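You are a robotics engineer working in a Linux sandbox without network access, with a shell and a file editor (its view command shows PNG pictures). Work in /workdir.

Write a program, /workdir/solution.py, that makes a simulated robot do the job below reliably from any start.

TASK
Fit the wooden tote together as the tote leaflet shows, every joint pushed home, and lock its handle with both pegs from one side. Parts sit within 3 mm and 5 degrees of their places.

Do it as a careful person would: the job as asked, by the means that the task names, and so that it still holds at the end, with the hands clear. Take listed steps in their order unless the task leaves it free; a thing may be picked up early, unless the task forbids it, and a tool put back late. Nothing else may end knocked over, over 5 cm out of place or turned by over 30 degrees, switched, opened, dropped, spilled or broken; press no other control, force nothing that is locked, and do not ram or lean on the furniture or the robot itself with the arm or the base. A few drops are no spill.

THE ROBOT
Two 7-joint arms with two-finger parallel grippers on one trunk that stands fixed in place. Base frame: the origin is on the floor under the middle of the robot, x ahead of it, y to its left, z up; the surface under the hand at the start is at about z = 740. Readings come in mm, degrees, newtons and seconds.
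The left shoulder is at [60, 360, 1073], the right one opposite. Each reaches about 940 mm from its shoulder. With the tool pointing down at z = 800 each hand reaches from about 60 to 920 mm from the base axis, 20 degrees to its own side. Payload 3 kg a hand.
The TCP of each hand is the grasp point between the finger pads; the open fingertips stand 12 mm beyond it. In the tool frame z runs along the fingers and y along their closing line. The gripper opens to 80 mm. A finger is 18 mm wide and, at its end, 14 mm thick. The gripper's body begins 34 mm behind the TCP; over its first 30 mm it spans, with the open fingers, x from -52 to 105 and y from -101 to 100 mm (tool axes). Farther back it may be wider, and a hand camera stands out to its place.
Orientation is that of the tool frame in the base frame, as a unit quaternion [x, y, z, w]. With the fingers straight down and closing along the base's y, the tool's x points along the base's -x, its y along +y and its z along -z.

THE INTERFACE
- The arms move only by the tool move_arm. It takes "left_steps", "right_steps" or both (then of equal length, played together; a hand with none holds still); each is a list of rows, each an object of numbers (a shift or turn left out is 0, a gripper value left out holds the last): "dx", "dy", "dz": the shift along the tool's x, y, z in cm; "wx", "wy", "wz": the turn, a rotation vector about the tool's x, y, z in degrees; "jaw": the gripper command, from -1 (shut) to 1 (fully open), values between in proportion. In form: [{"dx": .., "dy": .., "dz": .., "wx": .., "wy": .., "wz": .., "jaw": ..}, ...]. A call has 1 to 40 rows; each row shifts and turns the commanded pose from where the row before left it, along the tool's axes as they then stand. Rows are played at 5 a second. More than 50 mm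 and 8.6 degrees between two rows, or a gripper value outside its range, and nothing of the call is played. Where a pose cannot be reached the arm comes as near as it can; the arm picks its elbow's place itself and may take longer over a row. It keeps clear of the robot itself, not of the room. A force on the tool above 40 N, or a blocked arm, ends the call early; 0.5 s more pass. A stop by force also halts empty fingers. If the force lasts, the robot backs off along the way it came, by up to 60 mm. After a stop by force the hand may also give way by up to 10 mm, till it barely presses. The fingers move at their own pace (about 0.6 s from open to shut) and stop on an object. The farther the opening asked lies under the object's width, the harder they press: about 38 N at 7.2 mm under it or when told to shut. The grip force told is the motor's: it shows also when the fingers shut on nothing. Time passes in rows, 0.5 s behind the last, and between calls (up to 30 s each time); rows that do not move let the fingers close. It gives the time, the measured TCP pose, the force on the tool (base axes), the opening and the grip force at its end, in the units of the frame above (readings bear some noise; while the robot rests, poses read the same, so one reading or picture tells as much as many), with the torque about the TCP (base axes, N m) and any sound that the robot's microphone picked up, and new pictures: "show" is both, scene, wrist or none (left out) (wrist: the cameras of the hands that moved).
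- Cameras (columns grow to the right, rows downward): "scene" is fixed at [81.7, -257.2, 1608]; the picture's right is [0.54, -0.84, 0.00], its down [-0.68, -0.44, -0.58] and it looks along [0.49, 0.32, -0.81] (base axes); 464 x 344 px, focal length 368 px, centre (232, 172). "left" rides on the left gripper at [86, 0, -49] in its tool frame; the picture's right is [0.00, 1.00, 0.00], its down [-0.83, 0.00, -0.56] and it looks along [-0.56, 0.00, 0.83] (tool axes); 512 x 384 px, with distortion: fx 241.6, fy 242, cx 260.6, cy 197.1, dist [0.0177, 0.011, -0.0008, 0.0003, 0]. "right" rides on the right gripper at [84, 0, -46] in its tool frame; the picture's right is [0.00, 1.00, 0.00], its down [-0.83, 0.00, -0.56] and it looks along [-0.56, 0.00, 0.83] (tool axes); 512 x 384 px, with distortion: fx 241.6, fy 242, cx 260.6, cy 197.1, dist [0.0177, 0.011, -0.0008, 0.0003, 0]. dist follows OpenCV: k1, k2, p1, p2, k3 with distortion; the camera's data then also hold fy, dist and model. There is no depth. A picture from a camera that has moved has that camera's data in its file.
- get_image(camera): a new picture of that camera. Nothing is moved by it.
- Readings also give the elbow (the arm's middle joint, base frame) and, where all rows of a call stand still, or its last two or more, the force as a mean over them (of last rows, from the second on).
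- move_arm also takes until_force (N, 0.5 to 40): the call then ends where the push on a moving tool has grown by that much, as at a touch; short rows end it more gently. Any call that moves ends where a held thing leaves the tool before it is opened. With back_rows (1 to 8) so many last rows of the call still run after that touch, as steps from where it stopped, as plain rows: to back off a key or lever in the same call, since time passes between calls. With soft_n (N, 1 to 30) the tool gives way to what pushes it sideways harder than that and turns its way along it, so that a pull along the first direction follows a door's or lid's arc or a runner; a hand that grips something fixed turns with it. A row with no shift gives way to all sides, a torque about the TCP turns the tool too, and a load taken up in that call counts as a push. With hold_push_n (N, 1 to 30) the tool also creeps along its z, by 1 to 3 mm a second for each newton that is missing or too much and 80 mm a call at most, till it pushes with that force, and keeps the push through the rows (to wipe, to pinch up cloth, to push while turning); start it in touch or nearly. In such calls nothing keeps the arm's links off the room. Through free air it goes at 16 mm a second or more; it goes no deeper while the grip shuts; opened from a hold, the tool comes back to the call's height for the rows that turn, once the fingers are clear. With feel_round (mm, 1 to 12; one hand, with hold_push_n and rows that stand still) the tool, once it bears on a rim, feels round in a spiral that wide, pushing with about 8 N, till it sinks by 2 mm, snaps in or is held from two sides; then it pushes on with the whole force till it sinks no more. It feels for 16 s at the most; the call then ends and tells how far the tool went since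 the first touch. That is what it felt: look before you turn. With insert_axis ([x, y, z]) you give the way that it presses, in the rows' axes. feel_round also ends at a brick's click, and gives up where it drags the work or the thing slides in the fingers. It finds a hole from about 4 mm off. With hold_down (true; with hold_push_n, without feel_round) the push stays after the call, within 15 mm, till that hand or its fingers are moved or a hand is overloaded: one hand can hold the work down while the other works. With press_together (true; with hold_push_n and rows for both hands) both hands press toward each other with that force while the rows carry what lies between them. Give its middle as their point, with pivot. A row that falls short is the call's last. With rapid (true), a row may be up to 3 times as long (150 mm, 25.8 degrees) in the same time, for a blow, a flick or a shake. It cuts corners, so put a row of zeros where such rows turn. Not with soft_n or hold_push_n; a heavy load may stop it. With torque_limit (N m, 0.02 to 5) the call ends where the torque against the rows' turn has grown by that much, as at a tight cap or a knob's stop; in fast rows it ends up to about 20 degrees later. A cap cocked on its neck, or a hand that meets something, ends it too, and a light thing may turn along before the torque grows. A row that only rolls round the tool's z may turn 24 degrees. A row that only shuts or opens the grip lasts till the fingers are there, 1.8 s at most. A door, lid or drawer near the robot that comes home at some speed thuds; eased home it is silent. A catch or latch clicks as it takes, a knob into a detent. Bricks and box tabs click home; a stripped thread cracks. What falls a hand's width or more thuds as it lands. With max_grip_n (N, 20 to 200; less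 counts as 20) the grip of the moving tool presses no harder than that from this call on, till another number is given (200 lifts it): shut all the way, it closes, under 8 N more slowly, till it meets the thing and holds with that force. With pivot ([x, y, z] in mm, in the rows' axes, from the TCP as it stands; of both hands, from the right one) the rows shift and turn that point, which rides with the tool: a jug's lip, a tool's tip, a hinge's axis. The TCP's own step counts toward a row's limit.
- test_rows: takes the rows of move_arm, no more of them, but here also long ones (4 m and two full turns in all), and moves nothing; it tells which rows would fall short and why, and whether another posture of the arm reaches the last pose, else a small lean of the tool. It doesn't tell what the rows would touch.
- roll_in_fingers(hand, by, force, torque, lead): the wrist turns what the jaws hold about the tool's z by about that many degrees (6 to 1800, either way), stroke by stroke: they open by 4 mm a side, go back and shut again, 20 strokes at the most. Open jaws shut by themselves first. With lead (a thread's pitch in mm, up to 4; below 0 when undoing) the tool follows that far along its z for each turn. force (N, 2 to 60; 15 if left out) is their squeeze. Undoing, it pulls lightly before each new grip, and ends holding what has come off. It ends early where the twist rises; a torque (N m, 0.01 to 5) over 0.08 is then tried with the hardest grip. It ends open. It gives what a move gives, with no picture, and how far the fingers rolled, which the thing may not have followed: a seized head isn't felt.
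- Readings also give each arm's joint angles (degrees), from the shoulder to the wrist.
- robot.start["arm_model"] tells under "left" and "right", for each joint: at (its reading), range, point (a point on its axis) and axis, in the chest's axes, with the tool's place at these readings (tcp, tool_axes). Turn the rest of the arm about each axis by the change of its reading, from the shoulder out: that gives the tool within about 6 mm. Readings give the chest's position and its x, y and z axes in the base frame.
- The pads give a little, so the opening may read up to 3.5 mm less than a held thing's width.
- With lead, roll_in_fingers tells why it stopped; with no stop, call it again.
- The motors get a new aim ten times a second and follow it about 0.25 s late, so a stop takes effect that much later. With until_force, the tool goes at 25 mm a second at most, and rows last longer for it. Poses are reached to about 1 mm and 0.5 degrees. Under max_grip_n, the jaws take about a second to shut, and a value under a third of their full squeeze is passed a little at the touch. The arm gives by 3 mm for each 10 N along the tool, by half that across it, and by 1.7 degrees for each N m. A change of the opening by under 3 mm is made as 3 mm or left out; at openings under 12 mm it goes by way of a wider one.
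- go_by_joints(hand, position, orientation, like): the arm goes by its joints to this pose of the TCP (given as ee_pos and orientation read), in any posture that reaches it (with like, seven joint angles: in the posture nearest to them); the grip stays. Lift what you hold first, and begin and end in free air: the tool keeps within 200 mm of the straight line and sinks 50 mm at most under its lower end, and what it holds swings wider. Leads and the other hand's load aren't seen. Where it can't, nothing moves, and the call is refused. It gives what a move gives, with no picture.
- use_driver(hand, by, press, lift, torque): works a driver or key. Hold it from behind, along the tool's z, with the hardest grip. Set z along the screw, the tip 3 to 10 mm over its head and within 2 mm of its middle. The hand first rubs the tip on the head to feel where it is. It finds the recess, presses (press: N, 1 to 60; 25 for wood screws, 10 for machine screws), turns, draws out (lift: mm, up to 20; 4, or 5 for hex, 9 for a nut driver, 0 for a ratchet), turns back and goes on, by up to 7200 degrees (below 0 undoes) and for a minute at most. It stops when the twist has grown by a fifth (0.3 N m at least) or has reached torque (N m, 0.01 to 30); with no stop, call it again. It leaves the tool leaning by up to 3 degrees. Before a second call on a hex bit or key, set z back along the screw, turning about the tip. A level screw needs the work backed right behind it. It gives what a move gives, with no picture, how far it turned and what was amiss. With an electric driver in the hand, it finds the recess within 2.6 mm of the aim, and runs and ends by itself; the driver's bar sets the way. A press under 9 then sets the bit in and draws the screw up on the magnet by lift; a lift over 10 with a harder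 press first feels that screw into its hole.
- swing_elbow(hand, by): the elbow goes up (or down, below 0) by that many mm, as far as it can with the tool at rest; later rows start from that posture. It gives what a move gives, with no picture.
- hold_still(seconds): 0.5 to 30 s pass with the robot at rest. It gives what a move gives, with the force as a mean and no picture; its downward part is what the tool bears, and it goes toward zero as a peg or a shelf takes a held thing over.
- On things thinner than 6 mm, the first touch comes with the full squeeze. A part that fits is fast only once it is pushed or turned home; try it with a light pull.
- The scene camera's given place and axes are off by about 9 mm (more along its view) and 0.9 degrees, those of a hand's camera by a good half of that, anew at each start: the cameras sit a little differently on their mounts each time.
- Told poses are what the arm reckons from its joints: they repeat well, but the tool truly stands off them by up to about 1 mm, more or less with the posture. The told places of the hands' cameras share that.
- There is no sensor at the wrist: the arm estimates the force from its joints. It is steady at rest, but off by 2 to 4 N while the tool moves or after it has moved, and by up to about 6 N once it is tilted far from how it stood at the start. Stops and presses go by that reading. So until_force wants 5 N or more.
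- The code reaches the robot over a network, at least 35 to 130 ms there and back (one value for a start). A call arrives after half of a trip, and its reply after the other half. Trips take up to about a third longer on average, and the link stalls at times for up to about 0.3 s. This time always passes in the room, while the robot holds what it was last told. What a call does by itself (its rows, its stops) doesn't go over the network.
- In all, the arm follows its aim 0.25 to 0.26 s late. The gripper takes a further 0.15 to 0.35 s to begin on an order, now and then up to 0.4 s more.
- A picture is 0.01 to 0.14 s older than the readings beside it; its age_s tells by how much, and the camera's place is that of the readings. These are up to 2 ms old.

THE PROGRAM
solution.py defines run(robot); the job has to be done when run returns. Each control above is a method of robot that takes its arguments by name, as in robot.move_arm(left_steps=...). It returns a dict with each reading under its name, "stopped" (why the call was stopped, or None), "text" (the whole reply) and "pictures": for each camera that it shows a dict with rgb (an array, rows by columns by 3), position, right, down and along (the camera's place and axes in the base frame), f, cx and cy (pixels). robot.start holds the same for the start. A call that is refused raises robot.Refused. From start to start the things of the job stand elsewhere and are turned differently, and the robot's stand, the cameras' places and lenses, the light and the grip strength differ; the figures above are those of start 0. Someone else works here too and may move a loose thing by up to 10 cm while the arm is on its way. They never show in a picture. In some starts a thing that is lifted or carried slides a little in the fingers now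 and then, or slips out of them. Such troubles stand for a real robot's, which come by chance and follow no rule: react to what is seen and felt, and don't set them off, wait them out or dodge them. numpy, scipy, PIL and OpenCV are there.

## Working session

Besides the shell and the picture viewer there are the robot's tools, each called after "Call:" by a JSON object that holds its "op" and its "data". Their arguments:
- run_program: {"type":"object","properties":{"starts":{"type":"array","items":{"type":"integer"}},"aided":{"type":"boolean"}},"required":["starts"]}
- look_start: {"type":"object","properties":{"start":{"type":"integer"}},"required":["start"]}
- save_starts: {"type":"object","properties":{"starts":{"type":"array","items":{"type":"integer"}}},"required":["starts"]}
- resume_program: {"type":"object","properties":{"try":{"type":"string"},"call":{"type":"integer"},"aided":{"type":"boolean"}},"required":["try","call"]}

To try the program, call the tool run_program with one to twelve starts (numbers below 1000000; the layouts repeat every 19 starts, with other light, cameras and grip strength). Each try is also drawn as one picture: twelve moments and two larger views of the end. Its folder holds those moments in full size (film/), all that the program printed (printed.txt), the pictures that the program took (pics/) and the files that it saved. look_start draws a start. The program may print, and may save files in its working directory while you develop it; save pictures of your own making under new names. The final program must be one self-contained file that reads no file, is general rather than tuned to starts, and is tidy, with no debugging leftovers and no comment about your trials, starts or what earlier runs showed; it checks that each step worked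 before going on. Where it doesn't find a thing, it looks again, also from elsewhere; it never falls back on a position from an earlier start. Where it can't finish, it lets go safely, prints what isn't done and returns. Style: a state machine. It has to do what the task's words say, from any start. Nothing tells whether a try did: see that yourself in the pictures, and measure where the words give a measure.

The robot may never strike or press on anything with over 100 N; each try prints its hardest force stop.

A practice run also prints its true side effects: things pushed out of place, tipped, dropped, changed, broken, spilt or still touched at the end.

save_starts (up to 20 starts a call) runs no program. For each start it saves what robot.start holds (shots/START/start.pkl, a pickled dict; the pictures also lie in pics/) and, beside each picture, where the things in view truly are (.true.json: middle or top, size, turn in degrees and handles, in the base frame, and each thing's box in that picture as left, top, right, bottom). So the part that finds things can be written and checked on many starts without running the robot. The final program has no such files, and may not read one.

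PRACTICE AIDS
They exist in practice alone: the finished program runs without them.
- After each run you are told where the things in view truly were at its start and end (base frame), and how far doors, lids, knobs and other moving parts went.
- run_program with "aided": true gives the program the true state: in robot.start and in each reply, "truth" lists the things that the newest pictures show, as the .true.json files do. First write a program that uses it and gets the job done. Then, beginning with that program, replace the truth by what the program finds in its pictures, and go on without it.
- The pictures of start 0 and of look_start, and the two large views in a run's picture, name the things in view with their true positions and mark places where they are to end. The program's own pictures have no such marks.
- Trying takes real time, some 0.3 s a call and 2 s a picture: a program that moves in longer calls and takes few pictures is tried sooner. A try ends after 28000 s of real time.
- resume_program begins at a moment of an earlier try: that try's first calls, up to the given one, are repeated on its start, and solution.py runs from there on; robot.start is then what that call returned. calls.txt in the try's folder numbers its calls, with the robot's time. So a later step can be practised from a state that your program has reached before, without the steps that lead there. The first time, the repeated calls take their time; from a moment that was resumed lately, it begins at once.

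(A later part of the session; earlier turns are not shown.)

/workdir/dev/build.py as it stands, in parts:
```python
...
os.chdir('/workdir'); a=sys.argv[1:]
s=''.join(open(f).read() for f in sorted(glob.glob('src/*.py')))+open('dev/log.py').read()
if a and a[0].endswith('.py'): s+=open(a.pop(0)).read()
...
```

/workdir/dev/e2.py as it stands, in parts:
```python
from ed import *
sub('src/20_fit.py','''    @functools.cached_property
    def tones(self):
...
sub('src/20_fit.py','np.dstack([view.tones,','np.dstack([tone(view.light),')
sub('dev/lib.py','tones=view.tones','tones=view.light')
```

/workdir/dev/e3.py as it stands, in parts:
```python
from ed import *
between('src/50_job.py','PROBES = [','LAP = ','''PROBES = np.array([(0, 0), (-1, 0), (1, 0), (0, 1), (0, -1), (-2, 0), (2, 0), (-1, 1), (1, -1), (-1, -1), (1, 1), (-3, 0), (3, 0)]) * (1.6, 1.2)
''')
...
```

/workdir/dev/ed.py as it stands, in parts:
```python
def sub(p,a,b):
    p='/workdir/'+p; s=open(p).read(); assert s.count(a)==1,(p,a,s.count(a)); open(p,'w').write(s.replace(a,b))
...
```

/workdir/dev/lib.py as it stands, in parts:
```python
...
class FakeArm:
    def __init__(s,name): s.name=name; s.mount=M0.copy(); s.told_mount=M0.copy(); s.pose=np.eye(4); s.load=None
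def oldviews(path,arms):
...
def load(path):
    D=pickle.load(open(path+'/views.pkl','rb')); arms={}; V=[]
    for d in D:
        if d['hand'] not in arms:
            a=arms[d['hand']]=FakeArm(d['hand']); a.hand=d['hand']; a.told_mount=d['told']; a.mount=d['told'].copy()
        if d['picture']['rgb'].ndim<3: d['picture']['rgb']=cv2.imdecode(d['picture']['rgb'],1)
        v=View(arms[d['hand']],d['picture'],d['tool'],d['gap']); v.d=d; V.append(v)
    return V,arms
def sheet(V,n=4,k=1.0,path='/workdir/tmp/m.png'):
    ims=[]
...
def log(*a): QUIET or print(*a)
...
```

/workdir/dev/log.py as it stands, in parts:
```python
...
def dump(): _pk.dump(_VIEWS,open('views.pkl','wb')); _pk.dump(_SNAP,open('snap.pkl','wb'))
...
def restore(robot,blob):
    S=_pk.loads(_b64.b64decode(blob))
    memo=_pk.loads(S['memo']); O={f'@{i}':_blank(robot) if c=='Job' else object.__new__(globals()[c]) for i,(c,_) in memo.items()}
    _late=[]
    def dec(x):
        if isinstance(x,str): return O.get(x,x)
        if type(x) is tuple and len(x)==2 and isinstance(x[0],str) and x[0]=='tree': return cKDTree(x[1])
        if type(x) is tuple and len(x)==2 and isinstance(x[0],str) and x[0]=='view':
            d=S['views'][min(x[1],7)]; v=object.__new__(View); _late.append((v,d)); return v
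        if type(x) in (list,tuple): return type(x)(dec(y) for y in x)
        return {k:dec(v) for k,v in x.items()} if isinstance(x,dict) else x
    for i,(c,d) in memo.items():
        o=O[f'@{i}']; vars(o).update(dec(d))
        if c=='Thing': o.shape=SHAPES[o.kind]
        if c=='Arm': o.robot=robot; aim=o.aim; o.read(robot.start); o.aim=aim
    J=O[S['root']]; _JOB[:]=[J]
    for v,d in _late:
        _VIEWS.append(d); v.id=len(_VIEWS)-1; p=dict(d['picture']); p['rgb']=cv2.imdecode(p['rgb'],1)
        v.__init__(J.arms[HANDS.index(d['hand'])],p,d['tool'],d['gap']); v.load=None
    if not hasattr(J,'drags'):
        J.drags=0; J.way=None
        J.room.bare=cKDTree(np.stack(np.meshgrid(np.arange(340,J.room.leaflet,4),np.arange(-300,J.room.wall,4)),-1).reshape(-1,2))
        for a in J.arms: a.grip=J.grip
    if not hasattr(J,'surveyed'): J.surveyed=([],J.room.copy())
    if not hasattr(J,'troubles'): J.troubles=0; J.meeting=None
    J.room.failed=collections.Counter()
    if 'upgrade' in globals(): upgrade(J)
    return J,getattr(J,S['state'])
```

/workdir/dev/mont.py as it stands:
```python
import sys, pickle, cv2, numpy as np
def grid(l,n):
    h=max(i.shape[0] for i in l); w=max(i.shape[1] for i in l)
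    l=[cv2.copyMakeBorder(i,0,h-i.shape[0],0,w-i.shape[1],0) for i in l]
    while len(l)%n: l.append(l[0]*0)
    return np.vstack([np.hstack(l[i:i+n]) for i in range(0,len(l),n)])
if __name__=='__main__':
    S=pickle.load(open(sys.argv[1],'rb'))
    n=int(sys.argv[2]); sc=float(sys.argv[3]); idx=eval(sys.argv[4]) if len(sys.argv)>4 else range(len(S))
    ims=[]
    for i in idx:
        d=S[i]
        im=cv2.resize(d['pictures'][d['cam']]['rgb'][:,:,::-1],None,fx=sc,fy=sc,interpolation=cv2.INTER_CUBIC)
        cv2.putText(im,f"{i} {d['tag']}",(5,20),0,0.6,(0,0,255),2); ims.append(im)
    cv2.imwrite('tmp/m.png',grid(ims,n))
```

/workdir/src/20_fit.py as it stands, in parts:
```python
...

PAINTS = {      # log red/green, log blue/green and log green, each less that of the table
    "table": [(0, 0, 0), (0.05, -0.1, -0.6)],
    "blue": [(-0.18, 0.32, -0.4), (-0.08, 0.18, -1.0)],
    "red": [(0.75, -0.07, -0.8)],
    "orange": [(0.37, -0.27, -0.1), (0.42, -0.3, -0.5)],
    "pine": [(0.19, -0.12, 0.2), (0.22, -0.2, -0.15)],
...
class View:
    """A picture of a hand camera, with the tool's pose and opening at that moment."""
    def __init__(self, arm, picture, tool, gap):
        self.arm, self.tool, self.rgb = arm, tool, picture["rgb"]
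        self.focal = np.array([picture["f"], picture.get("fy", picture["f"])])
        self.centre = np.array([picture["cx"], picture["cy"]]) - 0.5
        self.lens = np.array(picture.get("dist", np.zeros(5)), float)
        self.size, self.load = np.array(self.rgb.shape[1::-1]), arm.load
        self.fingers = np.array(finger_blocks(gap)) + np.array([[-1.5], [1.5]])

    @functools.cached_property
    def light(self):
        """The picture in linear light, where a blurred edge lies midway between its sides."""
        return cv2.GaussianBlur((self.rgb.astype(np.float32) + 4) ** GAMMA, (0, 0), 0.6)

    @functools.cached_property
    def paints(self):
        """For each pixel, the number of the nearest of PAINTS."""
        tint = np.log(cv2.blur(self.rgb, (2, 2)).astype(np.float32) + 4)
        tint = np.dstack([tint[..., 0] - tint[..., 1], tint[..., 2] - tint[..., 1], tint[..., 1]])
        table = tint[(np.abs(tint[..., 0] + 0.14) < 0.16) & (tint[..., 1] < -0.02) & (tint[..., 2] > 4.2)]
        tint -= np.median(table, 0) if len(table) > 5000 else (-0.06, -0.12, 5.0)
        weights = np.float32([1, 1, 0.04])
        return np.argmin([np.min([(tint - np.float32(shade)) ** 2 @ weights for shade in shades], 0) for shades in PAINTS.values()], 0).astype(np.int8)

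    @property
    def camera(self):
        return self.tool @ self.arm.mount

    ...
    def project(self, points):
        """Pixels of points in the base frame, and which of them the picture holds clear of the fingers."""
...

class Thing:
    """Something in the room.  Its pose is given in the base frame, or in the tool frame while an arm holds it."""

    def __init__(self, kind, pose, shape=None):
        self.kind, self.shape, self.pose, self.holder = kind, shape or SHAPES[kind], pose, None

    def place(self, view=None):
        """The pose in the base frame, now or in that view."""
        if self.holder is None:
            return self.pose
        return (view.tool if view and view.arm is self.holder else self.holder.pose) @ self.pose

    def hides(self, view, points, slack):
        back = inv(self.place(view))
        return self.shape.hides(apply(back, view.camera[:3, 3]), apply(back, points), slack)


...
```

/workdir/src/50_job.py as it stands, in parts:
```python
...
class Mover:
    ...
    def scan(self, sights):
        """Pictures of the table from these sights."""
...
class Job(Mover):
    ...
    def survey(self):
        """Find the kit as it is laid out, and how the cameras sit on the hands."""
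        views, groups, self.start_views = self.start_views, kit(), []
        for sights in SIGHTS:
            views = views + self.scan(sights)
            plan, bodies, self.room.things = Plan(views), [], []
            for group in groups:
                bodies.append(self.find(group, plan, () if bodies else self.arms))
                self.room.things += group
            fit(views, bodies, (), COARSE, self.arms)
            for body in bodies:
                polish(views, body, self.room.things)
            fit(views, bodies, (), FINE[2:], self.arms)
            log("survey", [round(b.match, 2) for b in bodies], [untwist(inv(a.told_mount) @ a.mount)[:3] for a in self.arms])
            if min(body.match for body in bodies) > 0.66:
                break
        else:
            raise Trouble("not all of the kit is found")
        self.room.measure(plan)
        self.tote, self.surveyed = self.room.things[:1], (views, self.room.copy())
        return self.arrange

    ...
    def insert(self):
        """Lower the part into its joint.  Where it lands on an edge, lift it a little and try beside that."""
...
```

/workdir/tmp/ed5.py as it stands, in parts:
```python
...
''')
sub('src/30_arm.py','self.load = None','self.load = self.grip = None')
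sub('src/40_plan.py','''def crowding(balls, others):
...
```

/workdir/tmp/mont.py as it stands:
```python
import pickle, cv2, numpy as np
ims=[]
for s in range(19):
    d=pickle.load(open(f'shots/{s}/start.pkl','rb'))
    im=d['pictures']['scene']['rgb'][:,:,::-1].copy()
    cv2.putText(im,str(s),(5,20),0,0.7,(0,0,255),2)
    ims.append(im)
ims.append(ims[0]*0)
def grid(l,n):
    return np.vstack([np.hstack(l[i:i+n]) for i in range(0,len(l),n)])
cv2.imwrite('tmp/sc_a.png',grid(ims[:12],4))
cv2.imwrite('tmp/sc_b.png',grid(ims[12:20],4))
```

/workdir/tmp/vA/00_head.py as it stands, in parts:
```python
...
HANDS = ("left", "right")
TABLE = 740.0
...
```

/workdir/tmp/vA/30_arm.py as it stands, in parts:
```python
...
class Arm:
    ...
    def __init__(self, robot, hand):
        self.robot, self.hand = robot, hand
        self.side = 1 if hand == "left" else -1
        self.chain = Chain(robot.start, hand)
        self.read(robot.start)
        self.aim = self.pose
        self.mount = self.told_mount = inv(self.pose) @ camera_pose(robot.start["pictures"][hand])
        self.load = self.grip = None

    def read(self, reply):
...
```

View /workdir/tmp/m.png

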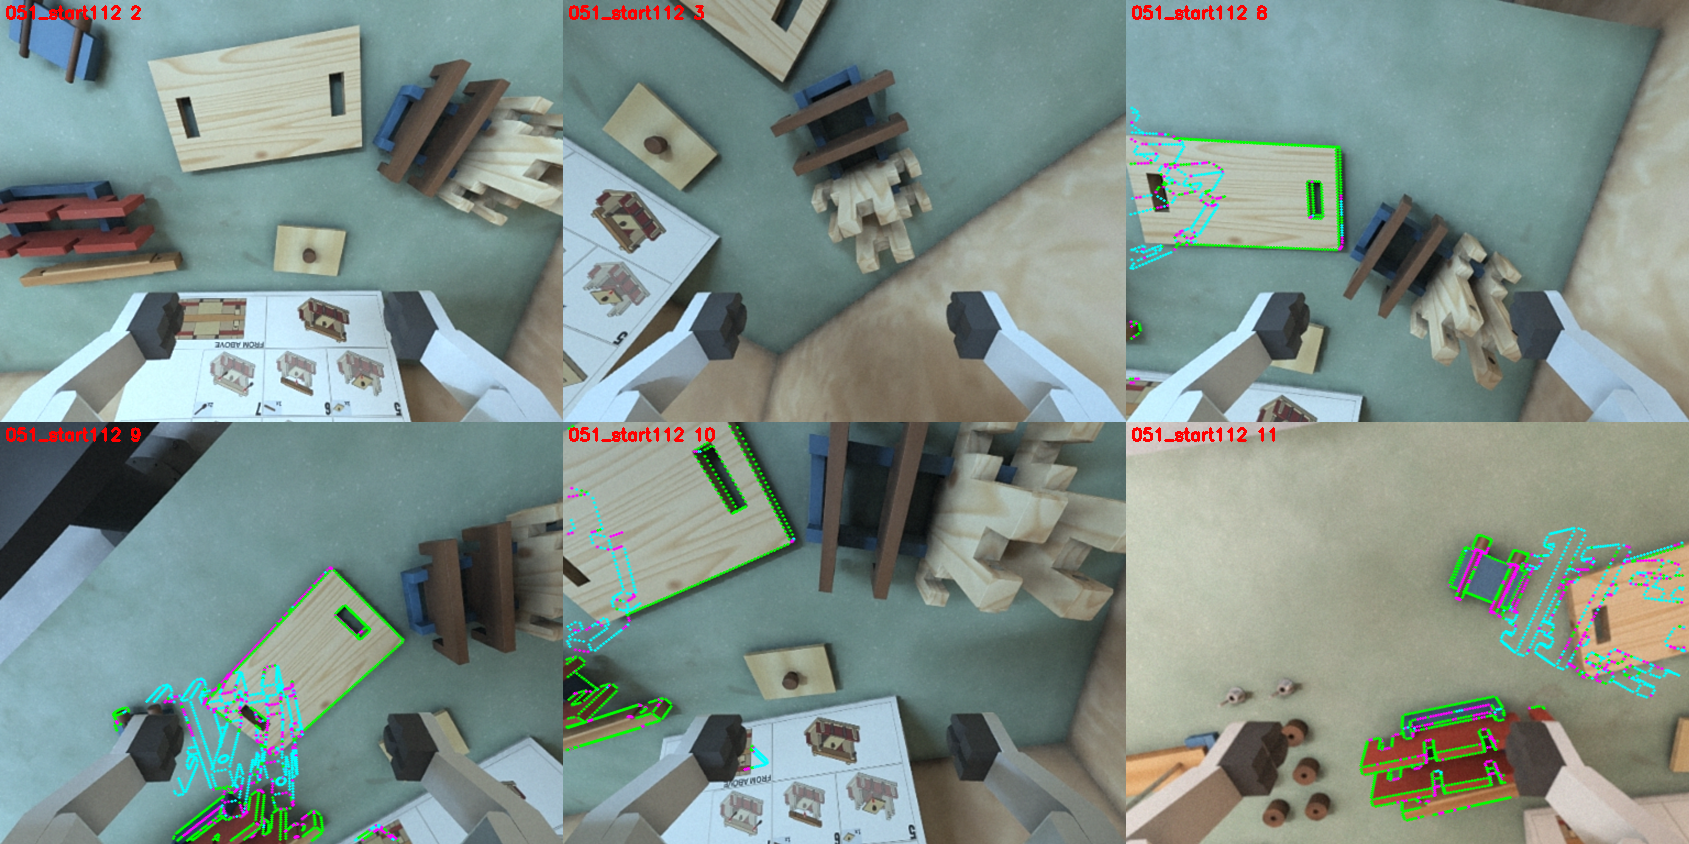

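```bash
cd /workdir/dev && cat > t48.py <<'EOF'
from lib import *
out={}
for path in sorted(glob.glob('/workdir/runs/0[345]*_start*')):
    s=int(path.split('start')[1])
    if s in out: continue
    try: D=pickle.load(open(path+'/views.pkl','rb'))
    except Exception: continue
    if len(D)<9 or not D[0].get('t',0)==0: continue
    keep=[]
    for d in D[:8]:
        d=dict(d); d.pop('truth',None); keep.append(d)
    late=next((d for d in D[8:] if d['things'] and d['t']>0 and len(d['things'])>13),None)
    out[s]=(keep,late and late['things'],path)
pickle.dump(out,open('/workdir/tmp/surveys.pkl','wb')); print(sorted(out))
rows=[]
for s,(D,th,p) in out.items():
    for hand in HANDS:
        T=[];N=[]
        for d in D[2:]:
            if d['hand']!=hand: continue
            pic=dict(d['picture']); pic['rgb']=cv2.imdecode(pic['rgb'],1) if pic['rgb'].ndim<3 else pic['rgb']; a=FakeArm(hand); a.mount=d['told']
            v=View(a,pic,d['tool'],d['gap']); P=np.stack(np.meshgrid(np.arange(380,800,6.),np.arange(-300,500,6.),740),-1).reshape(-1,3); uv,ok=v.project(P); i=uv[ok].round().astype(int)
            t=np.log(v.rgb[i[:,1],i[:,0]]+4.); t=np.c_[t[:,0]-t[:,1],t[:,2]-t[:,1],t[:,1]]
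            H,xe,ye=np.histogram2d(t[:,0],t[:,1],60,[[-.6,.3],[-.5,.4]]); H=ndimage.gaussian_filter(H,1.5); k=np.unravel_index(H.argmax(),H.shape); m=np.array([xe[k[0]],ye[k[1]]])+.0075
            T.append([*m,np.median(t[np.linalg.norm(t[:,:2]-m,axis=1)<.05,2])])
        rows.append((s,hand,np.array(T)))
A=np.vstack([r[2] for r in rows]); print(np.percentile(A,[0,1,5,50,95,99,100],axis=0))
for s,h,T in rows:
    if (T[:,1]>-0.04).any() or (T[:,0]>0.02).any() or (T[:,0]<-0.27).any(): print(s,h,T.round(2).tolist())
EOF
python t48.py
```

```text
[19, 22, 23, 24, 25, 26, 27, 28, 29, 30, 31, 32, 41, 42, 43, 44, 46, 47, 48, 51, 52, 53, 55, 58, 60, 64, 66, 70, 71, 72, 73, 74, 77, 78, 100, 101, 102, 103, 104, 105, 106, 107, 108, 109, 110, 111, 112, 113, 114, 115, 116, 117, 118, 119]
[[-0.23 -0.19  4.65]
 [-0.14 -0.19  4.83]
 [-0.13 -0.16  4.9 ]
 [-0.05 -0.12  5.07]
 [-0.01 -0.04  5.27]
 [ 0.01 -0.01  5.36]
 [ 0.02  0.03  5.4 ]]
19 left [[-0.13, -0.06, 4.95], [-0.13, -0.06, 4.98], [-0.13, -0.03, 5.01]]
77 left [[-0.11, -0.07, 5.19], [-0.11, -0.07, 5.25], [-0.1, -0.03, 5.19]]
106 right [[-0.13, -0.04, 4.96], [-0.13, -0.06, 4.93], [-0.13, -0.03, 5.04]]
109 left [[-0.11, -0.06, 5.18], [-0.11, -0.06, 5.09], [-0.1, -0.01, 5.3]]
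111 left [[-0.1, -0.06, 5.15], [-0.1, -0.06, 5.06], [-0.1, -0.03, 5.2]]
112 left [[-0.23, -0.01, 5.08], [-0.23, -0.01, 4.92], [-0.23, 0.03, 5.18]]
116 right [[0.02, -0.15, 5.11], [0.02, -0.16, 5.1], [0.02, -0.13, 5.16]]
117 left [[-0.1, -0.06, 5.01], [-0.1, -0.06, 5.02], [-0.1, -0.01, 5.2]]
```

```bash
cd /workdir && python - <<'EOF'
import sys; sys.path.insert(0,'dev')
from ed import *
sub('src/20_fit.py','''    @functools.cached_property
    def paints(self):
        """For each pixel, the number of the nearest of PAINTS."""
        tint = np.log(cv2.blur(self.rgb, (2, 2)).astype(np.float32) + 4)
        tint = np.dstack([tint[..., 0] - tint[..., 1], tint[..., 2] - tint[..., 1], tint[..., 1]])
        table = tint[(np.abs(tint[..., 0] + 0.14) < 0.16) & (tint[..., 1] < -0.02) & (tint[..., 2] > 4.2)]
        tint -= np.median(table, 0) if len(table) > 5000 else (-0.06, -0.12, 5.0)
        weights = np.float32([1, 1, 0.04])
''','''    def tints(self):
        """For each pixel: log red/green, log blue/green and log green."""
        red, green, blue = cv2.split(np.log(cv2.blur(self.rgb, (2, 2)).astype(np.float32) + 4))
        return np.dstack([red - green, blue - green, green])

    @functools.cached_property
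    def paints(self):
        """For each pixel, the number of the nearest of PAINTS."""
        tint, weights = self.tints() - np.float32(self.arm.table_tint), np.float32([1, 1, 0.04])
''')
sub('src/20_fit.py','''PAINTS = {      # log red/green, log blue/green and log green, each less that of the table''','''PAINTS = {      # tints (see View.tints), less that of the table''')
sub('src/20_fit.py','''class Thing:
''','''def balance(arm, views):
    """Learn from some wide views which tint the table has in that arm's camera."""
    spots, tints = np.stack(np.meshgrid(range(380, 800, 6), range(-300, 500, 6), TABLE), -1).reshape(-1, 3), [arm.table_tint]
    for view in views:
        if view.arm is arm:
            pixels, shown = view.project(spots)
            columns, rows = np.rint(pixels[shown]).astype(int).T
            tints.append(view.tints()[rows, columns])
    tints = np.vstack(tints)
    strays = np.linalg.norm((tints - np.median(tints, 0))[:, :2], axis=1)
    arm.table_tint = np.median(tints[strays <= np.median(strays)], 0)


class Thing:
''')
sub('src/30_arm.py','''        self.load = self.grip = None
''','''        self.table_tint, self.load, self.grip = np.array([-0.06, -0.12, 5.0]), None, None
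''')
sub('src/50_job.py','''            views = views + self.scan(sights)
            plan, bodies''','''            views = views + self.scan(sights)
            for arm in self.arms:
                balance(arm, views)
            plan, bodies''')
sub('dev/lib.py',"s.pose=np.eye(4); s.load=None","s.pose=np.eye(4); s.load=None; s.table_tint=np.array([-0.06,-0.12,5.0])")
sub('dev/lib.py',"    return V,arms\n","    for a in arms.values(): balance(a,V[:8])\n    return V,arms\n")
sub('dev/log.py',"        if c=='Arm': o.robot=robot;","        if c=='Arm': o.table_tint=getattr(o,'table_tint',np.array([-0.06,-0.12,5.0]))\n        if c=='Arm': o.robot=robot;")
EOF
cat dev/t44.py
```

```text
from lib import *
def log(*a): pass
import builtins
def told(b): return ''
def check(t): return ''
N={'peg':'locking peg','long stand':'long board stand','short stand':'short board stand','peg rest':'peg rest'}
for run in sys.argv[1:]:
    V,A=load(glob.glob('/workdir/runs/'+run)[0]); t0=time.time()
    tr=[x for v in V[:8] for x in v.d['truth']]
    J=object.__new__(Job); J.arms=[A[h] for h in HANDS]; J.room=Room([]); J.start_views=V[:2]; J.rounds=[V[2:8],[]]
    J.scan=lambda s: J.rounds.pop(0)
    M=[]; log=lambda *a: M.append(np.round(a[1],2)) if a[0]=='survey' else 0
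    globals()["log"]=log
    try: J.survey()
    except Trouble as e: print(e)
    E=[]
    for t in J.room.things:
        c=apply(t.pose,t.shape.bounds.mean(0)); L=[np.array(x['centre']) for x in tr if x['name']==N.get(t.kind,'tote '+t.kind)]
        if L: E.append(min(np.linalg.norm(p-c) for p in L))
    print(run,*M,np.round(E,1),f'{time.time()-t0:.0f}s',flush=True)
```

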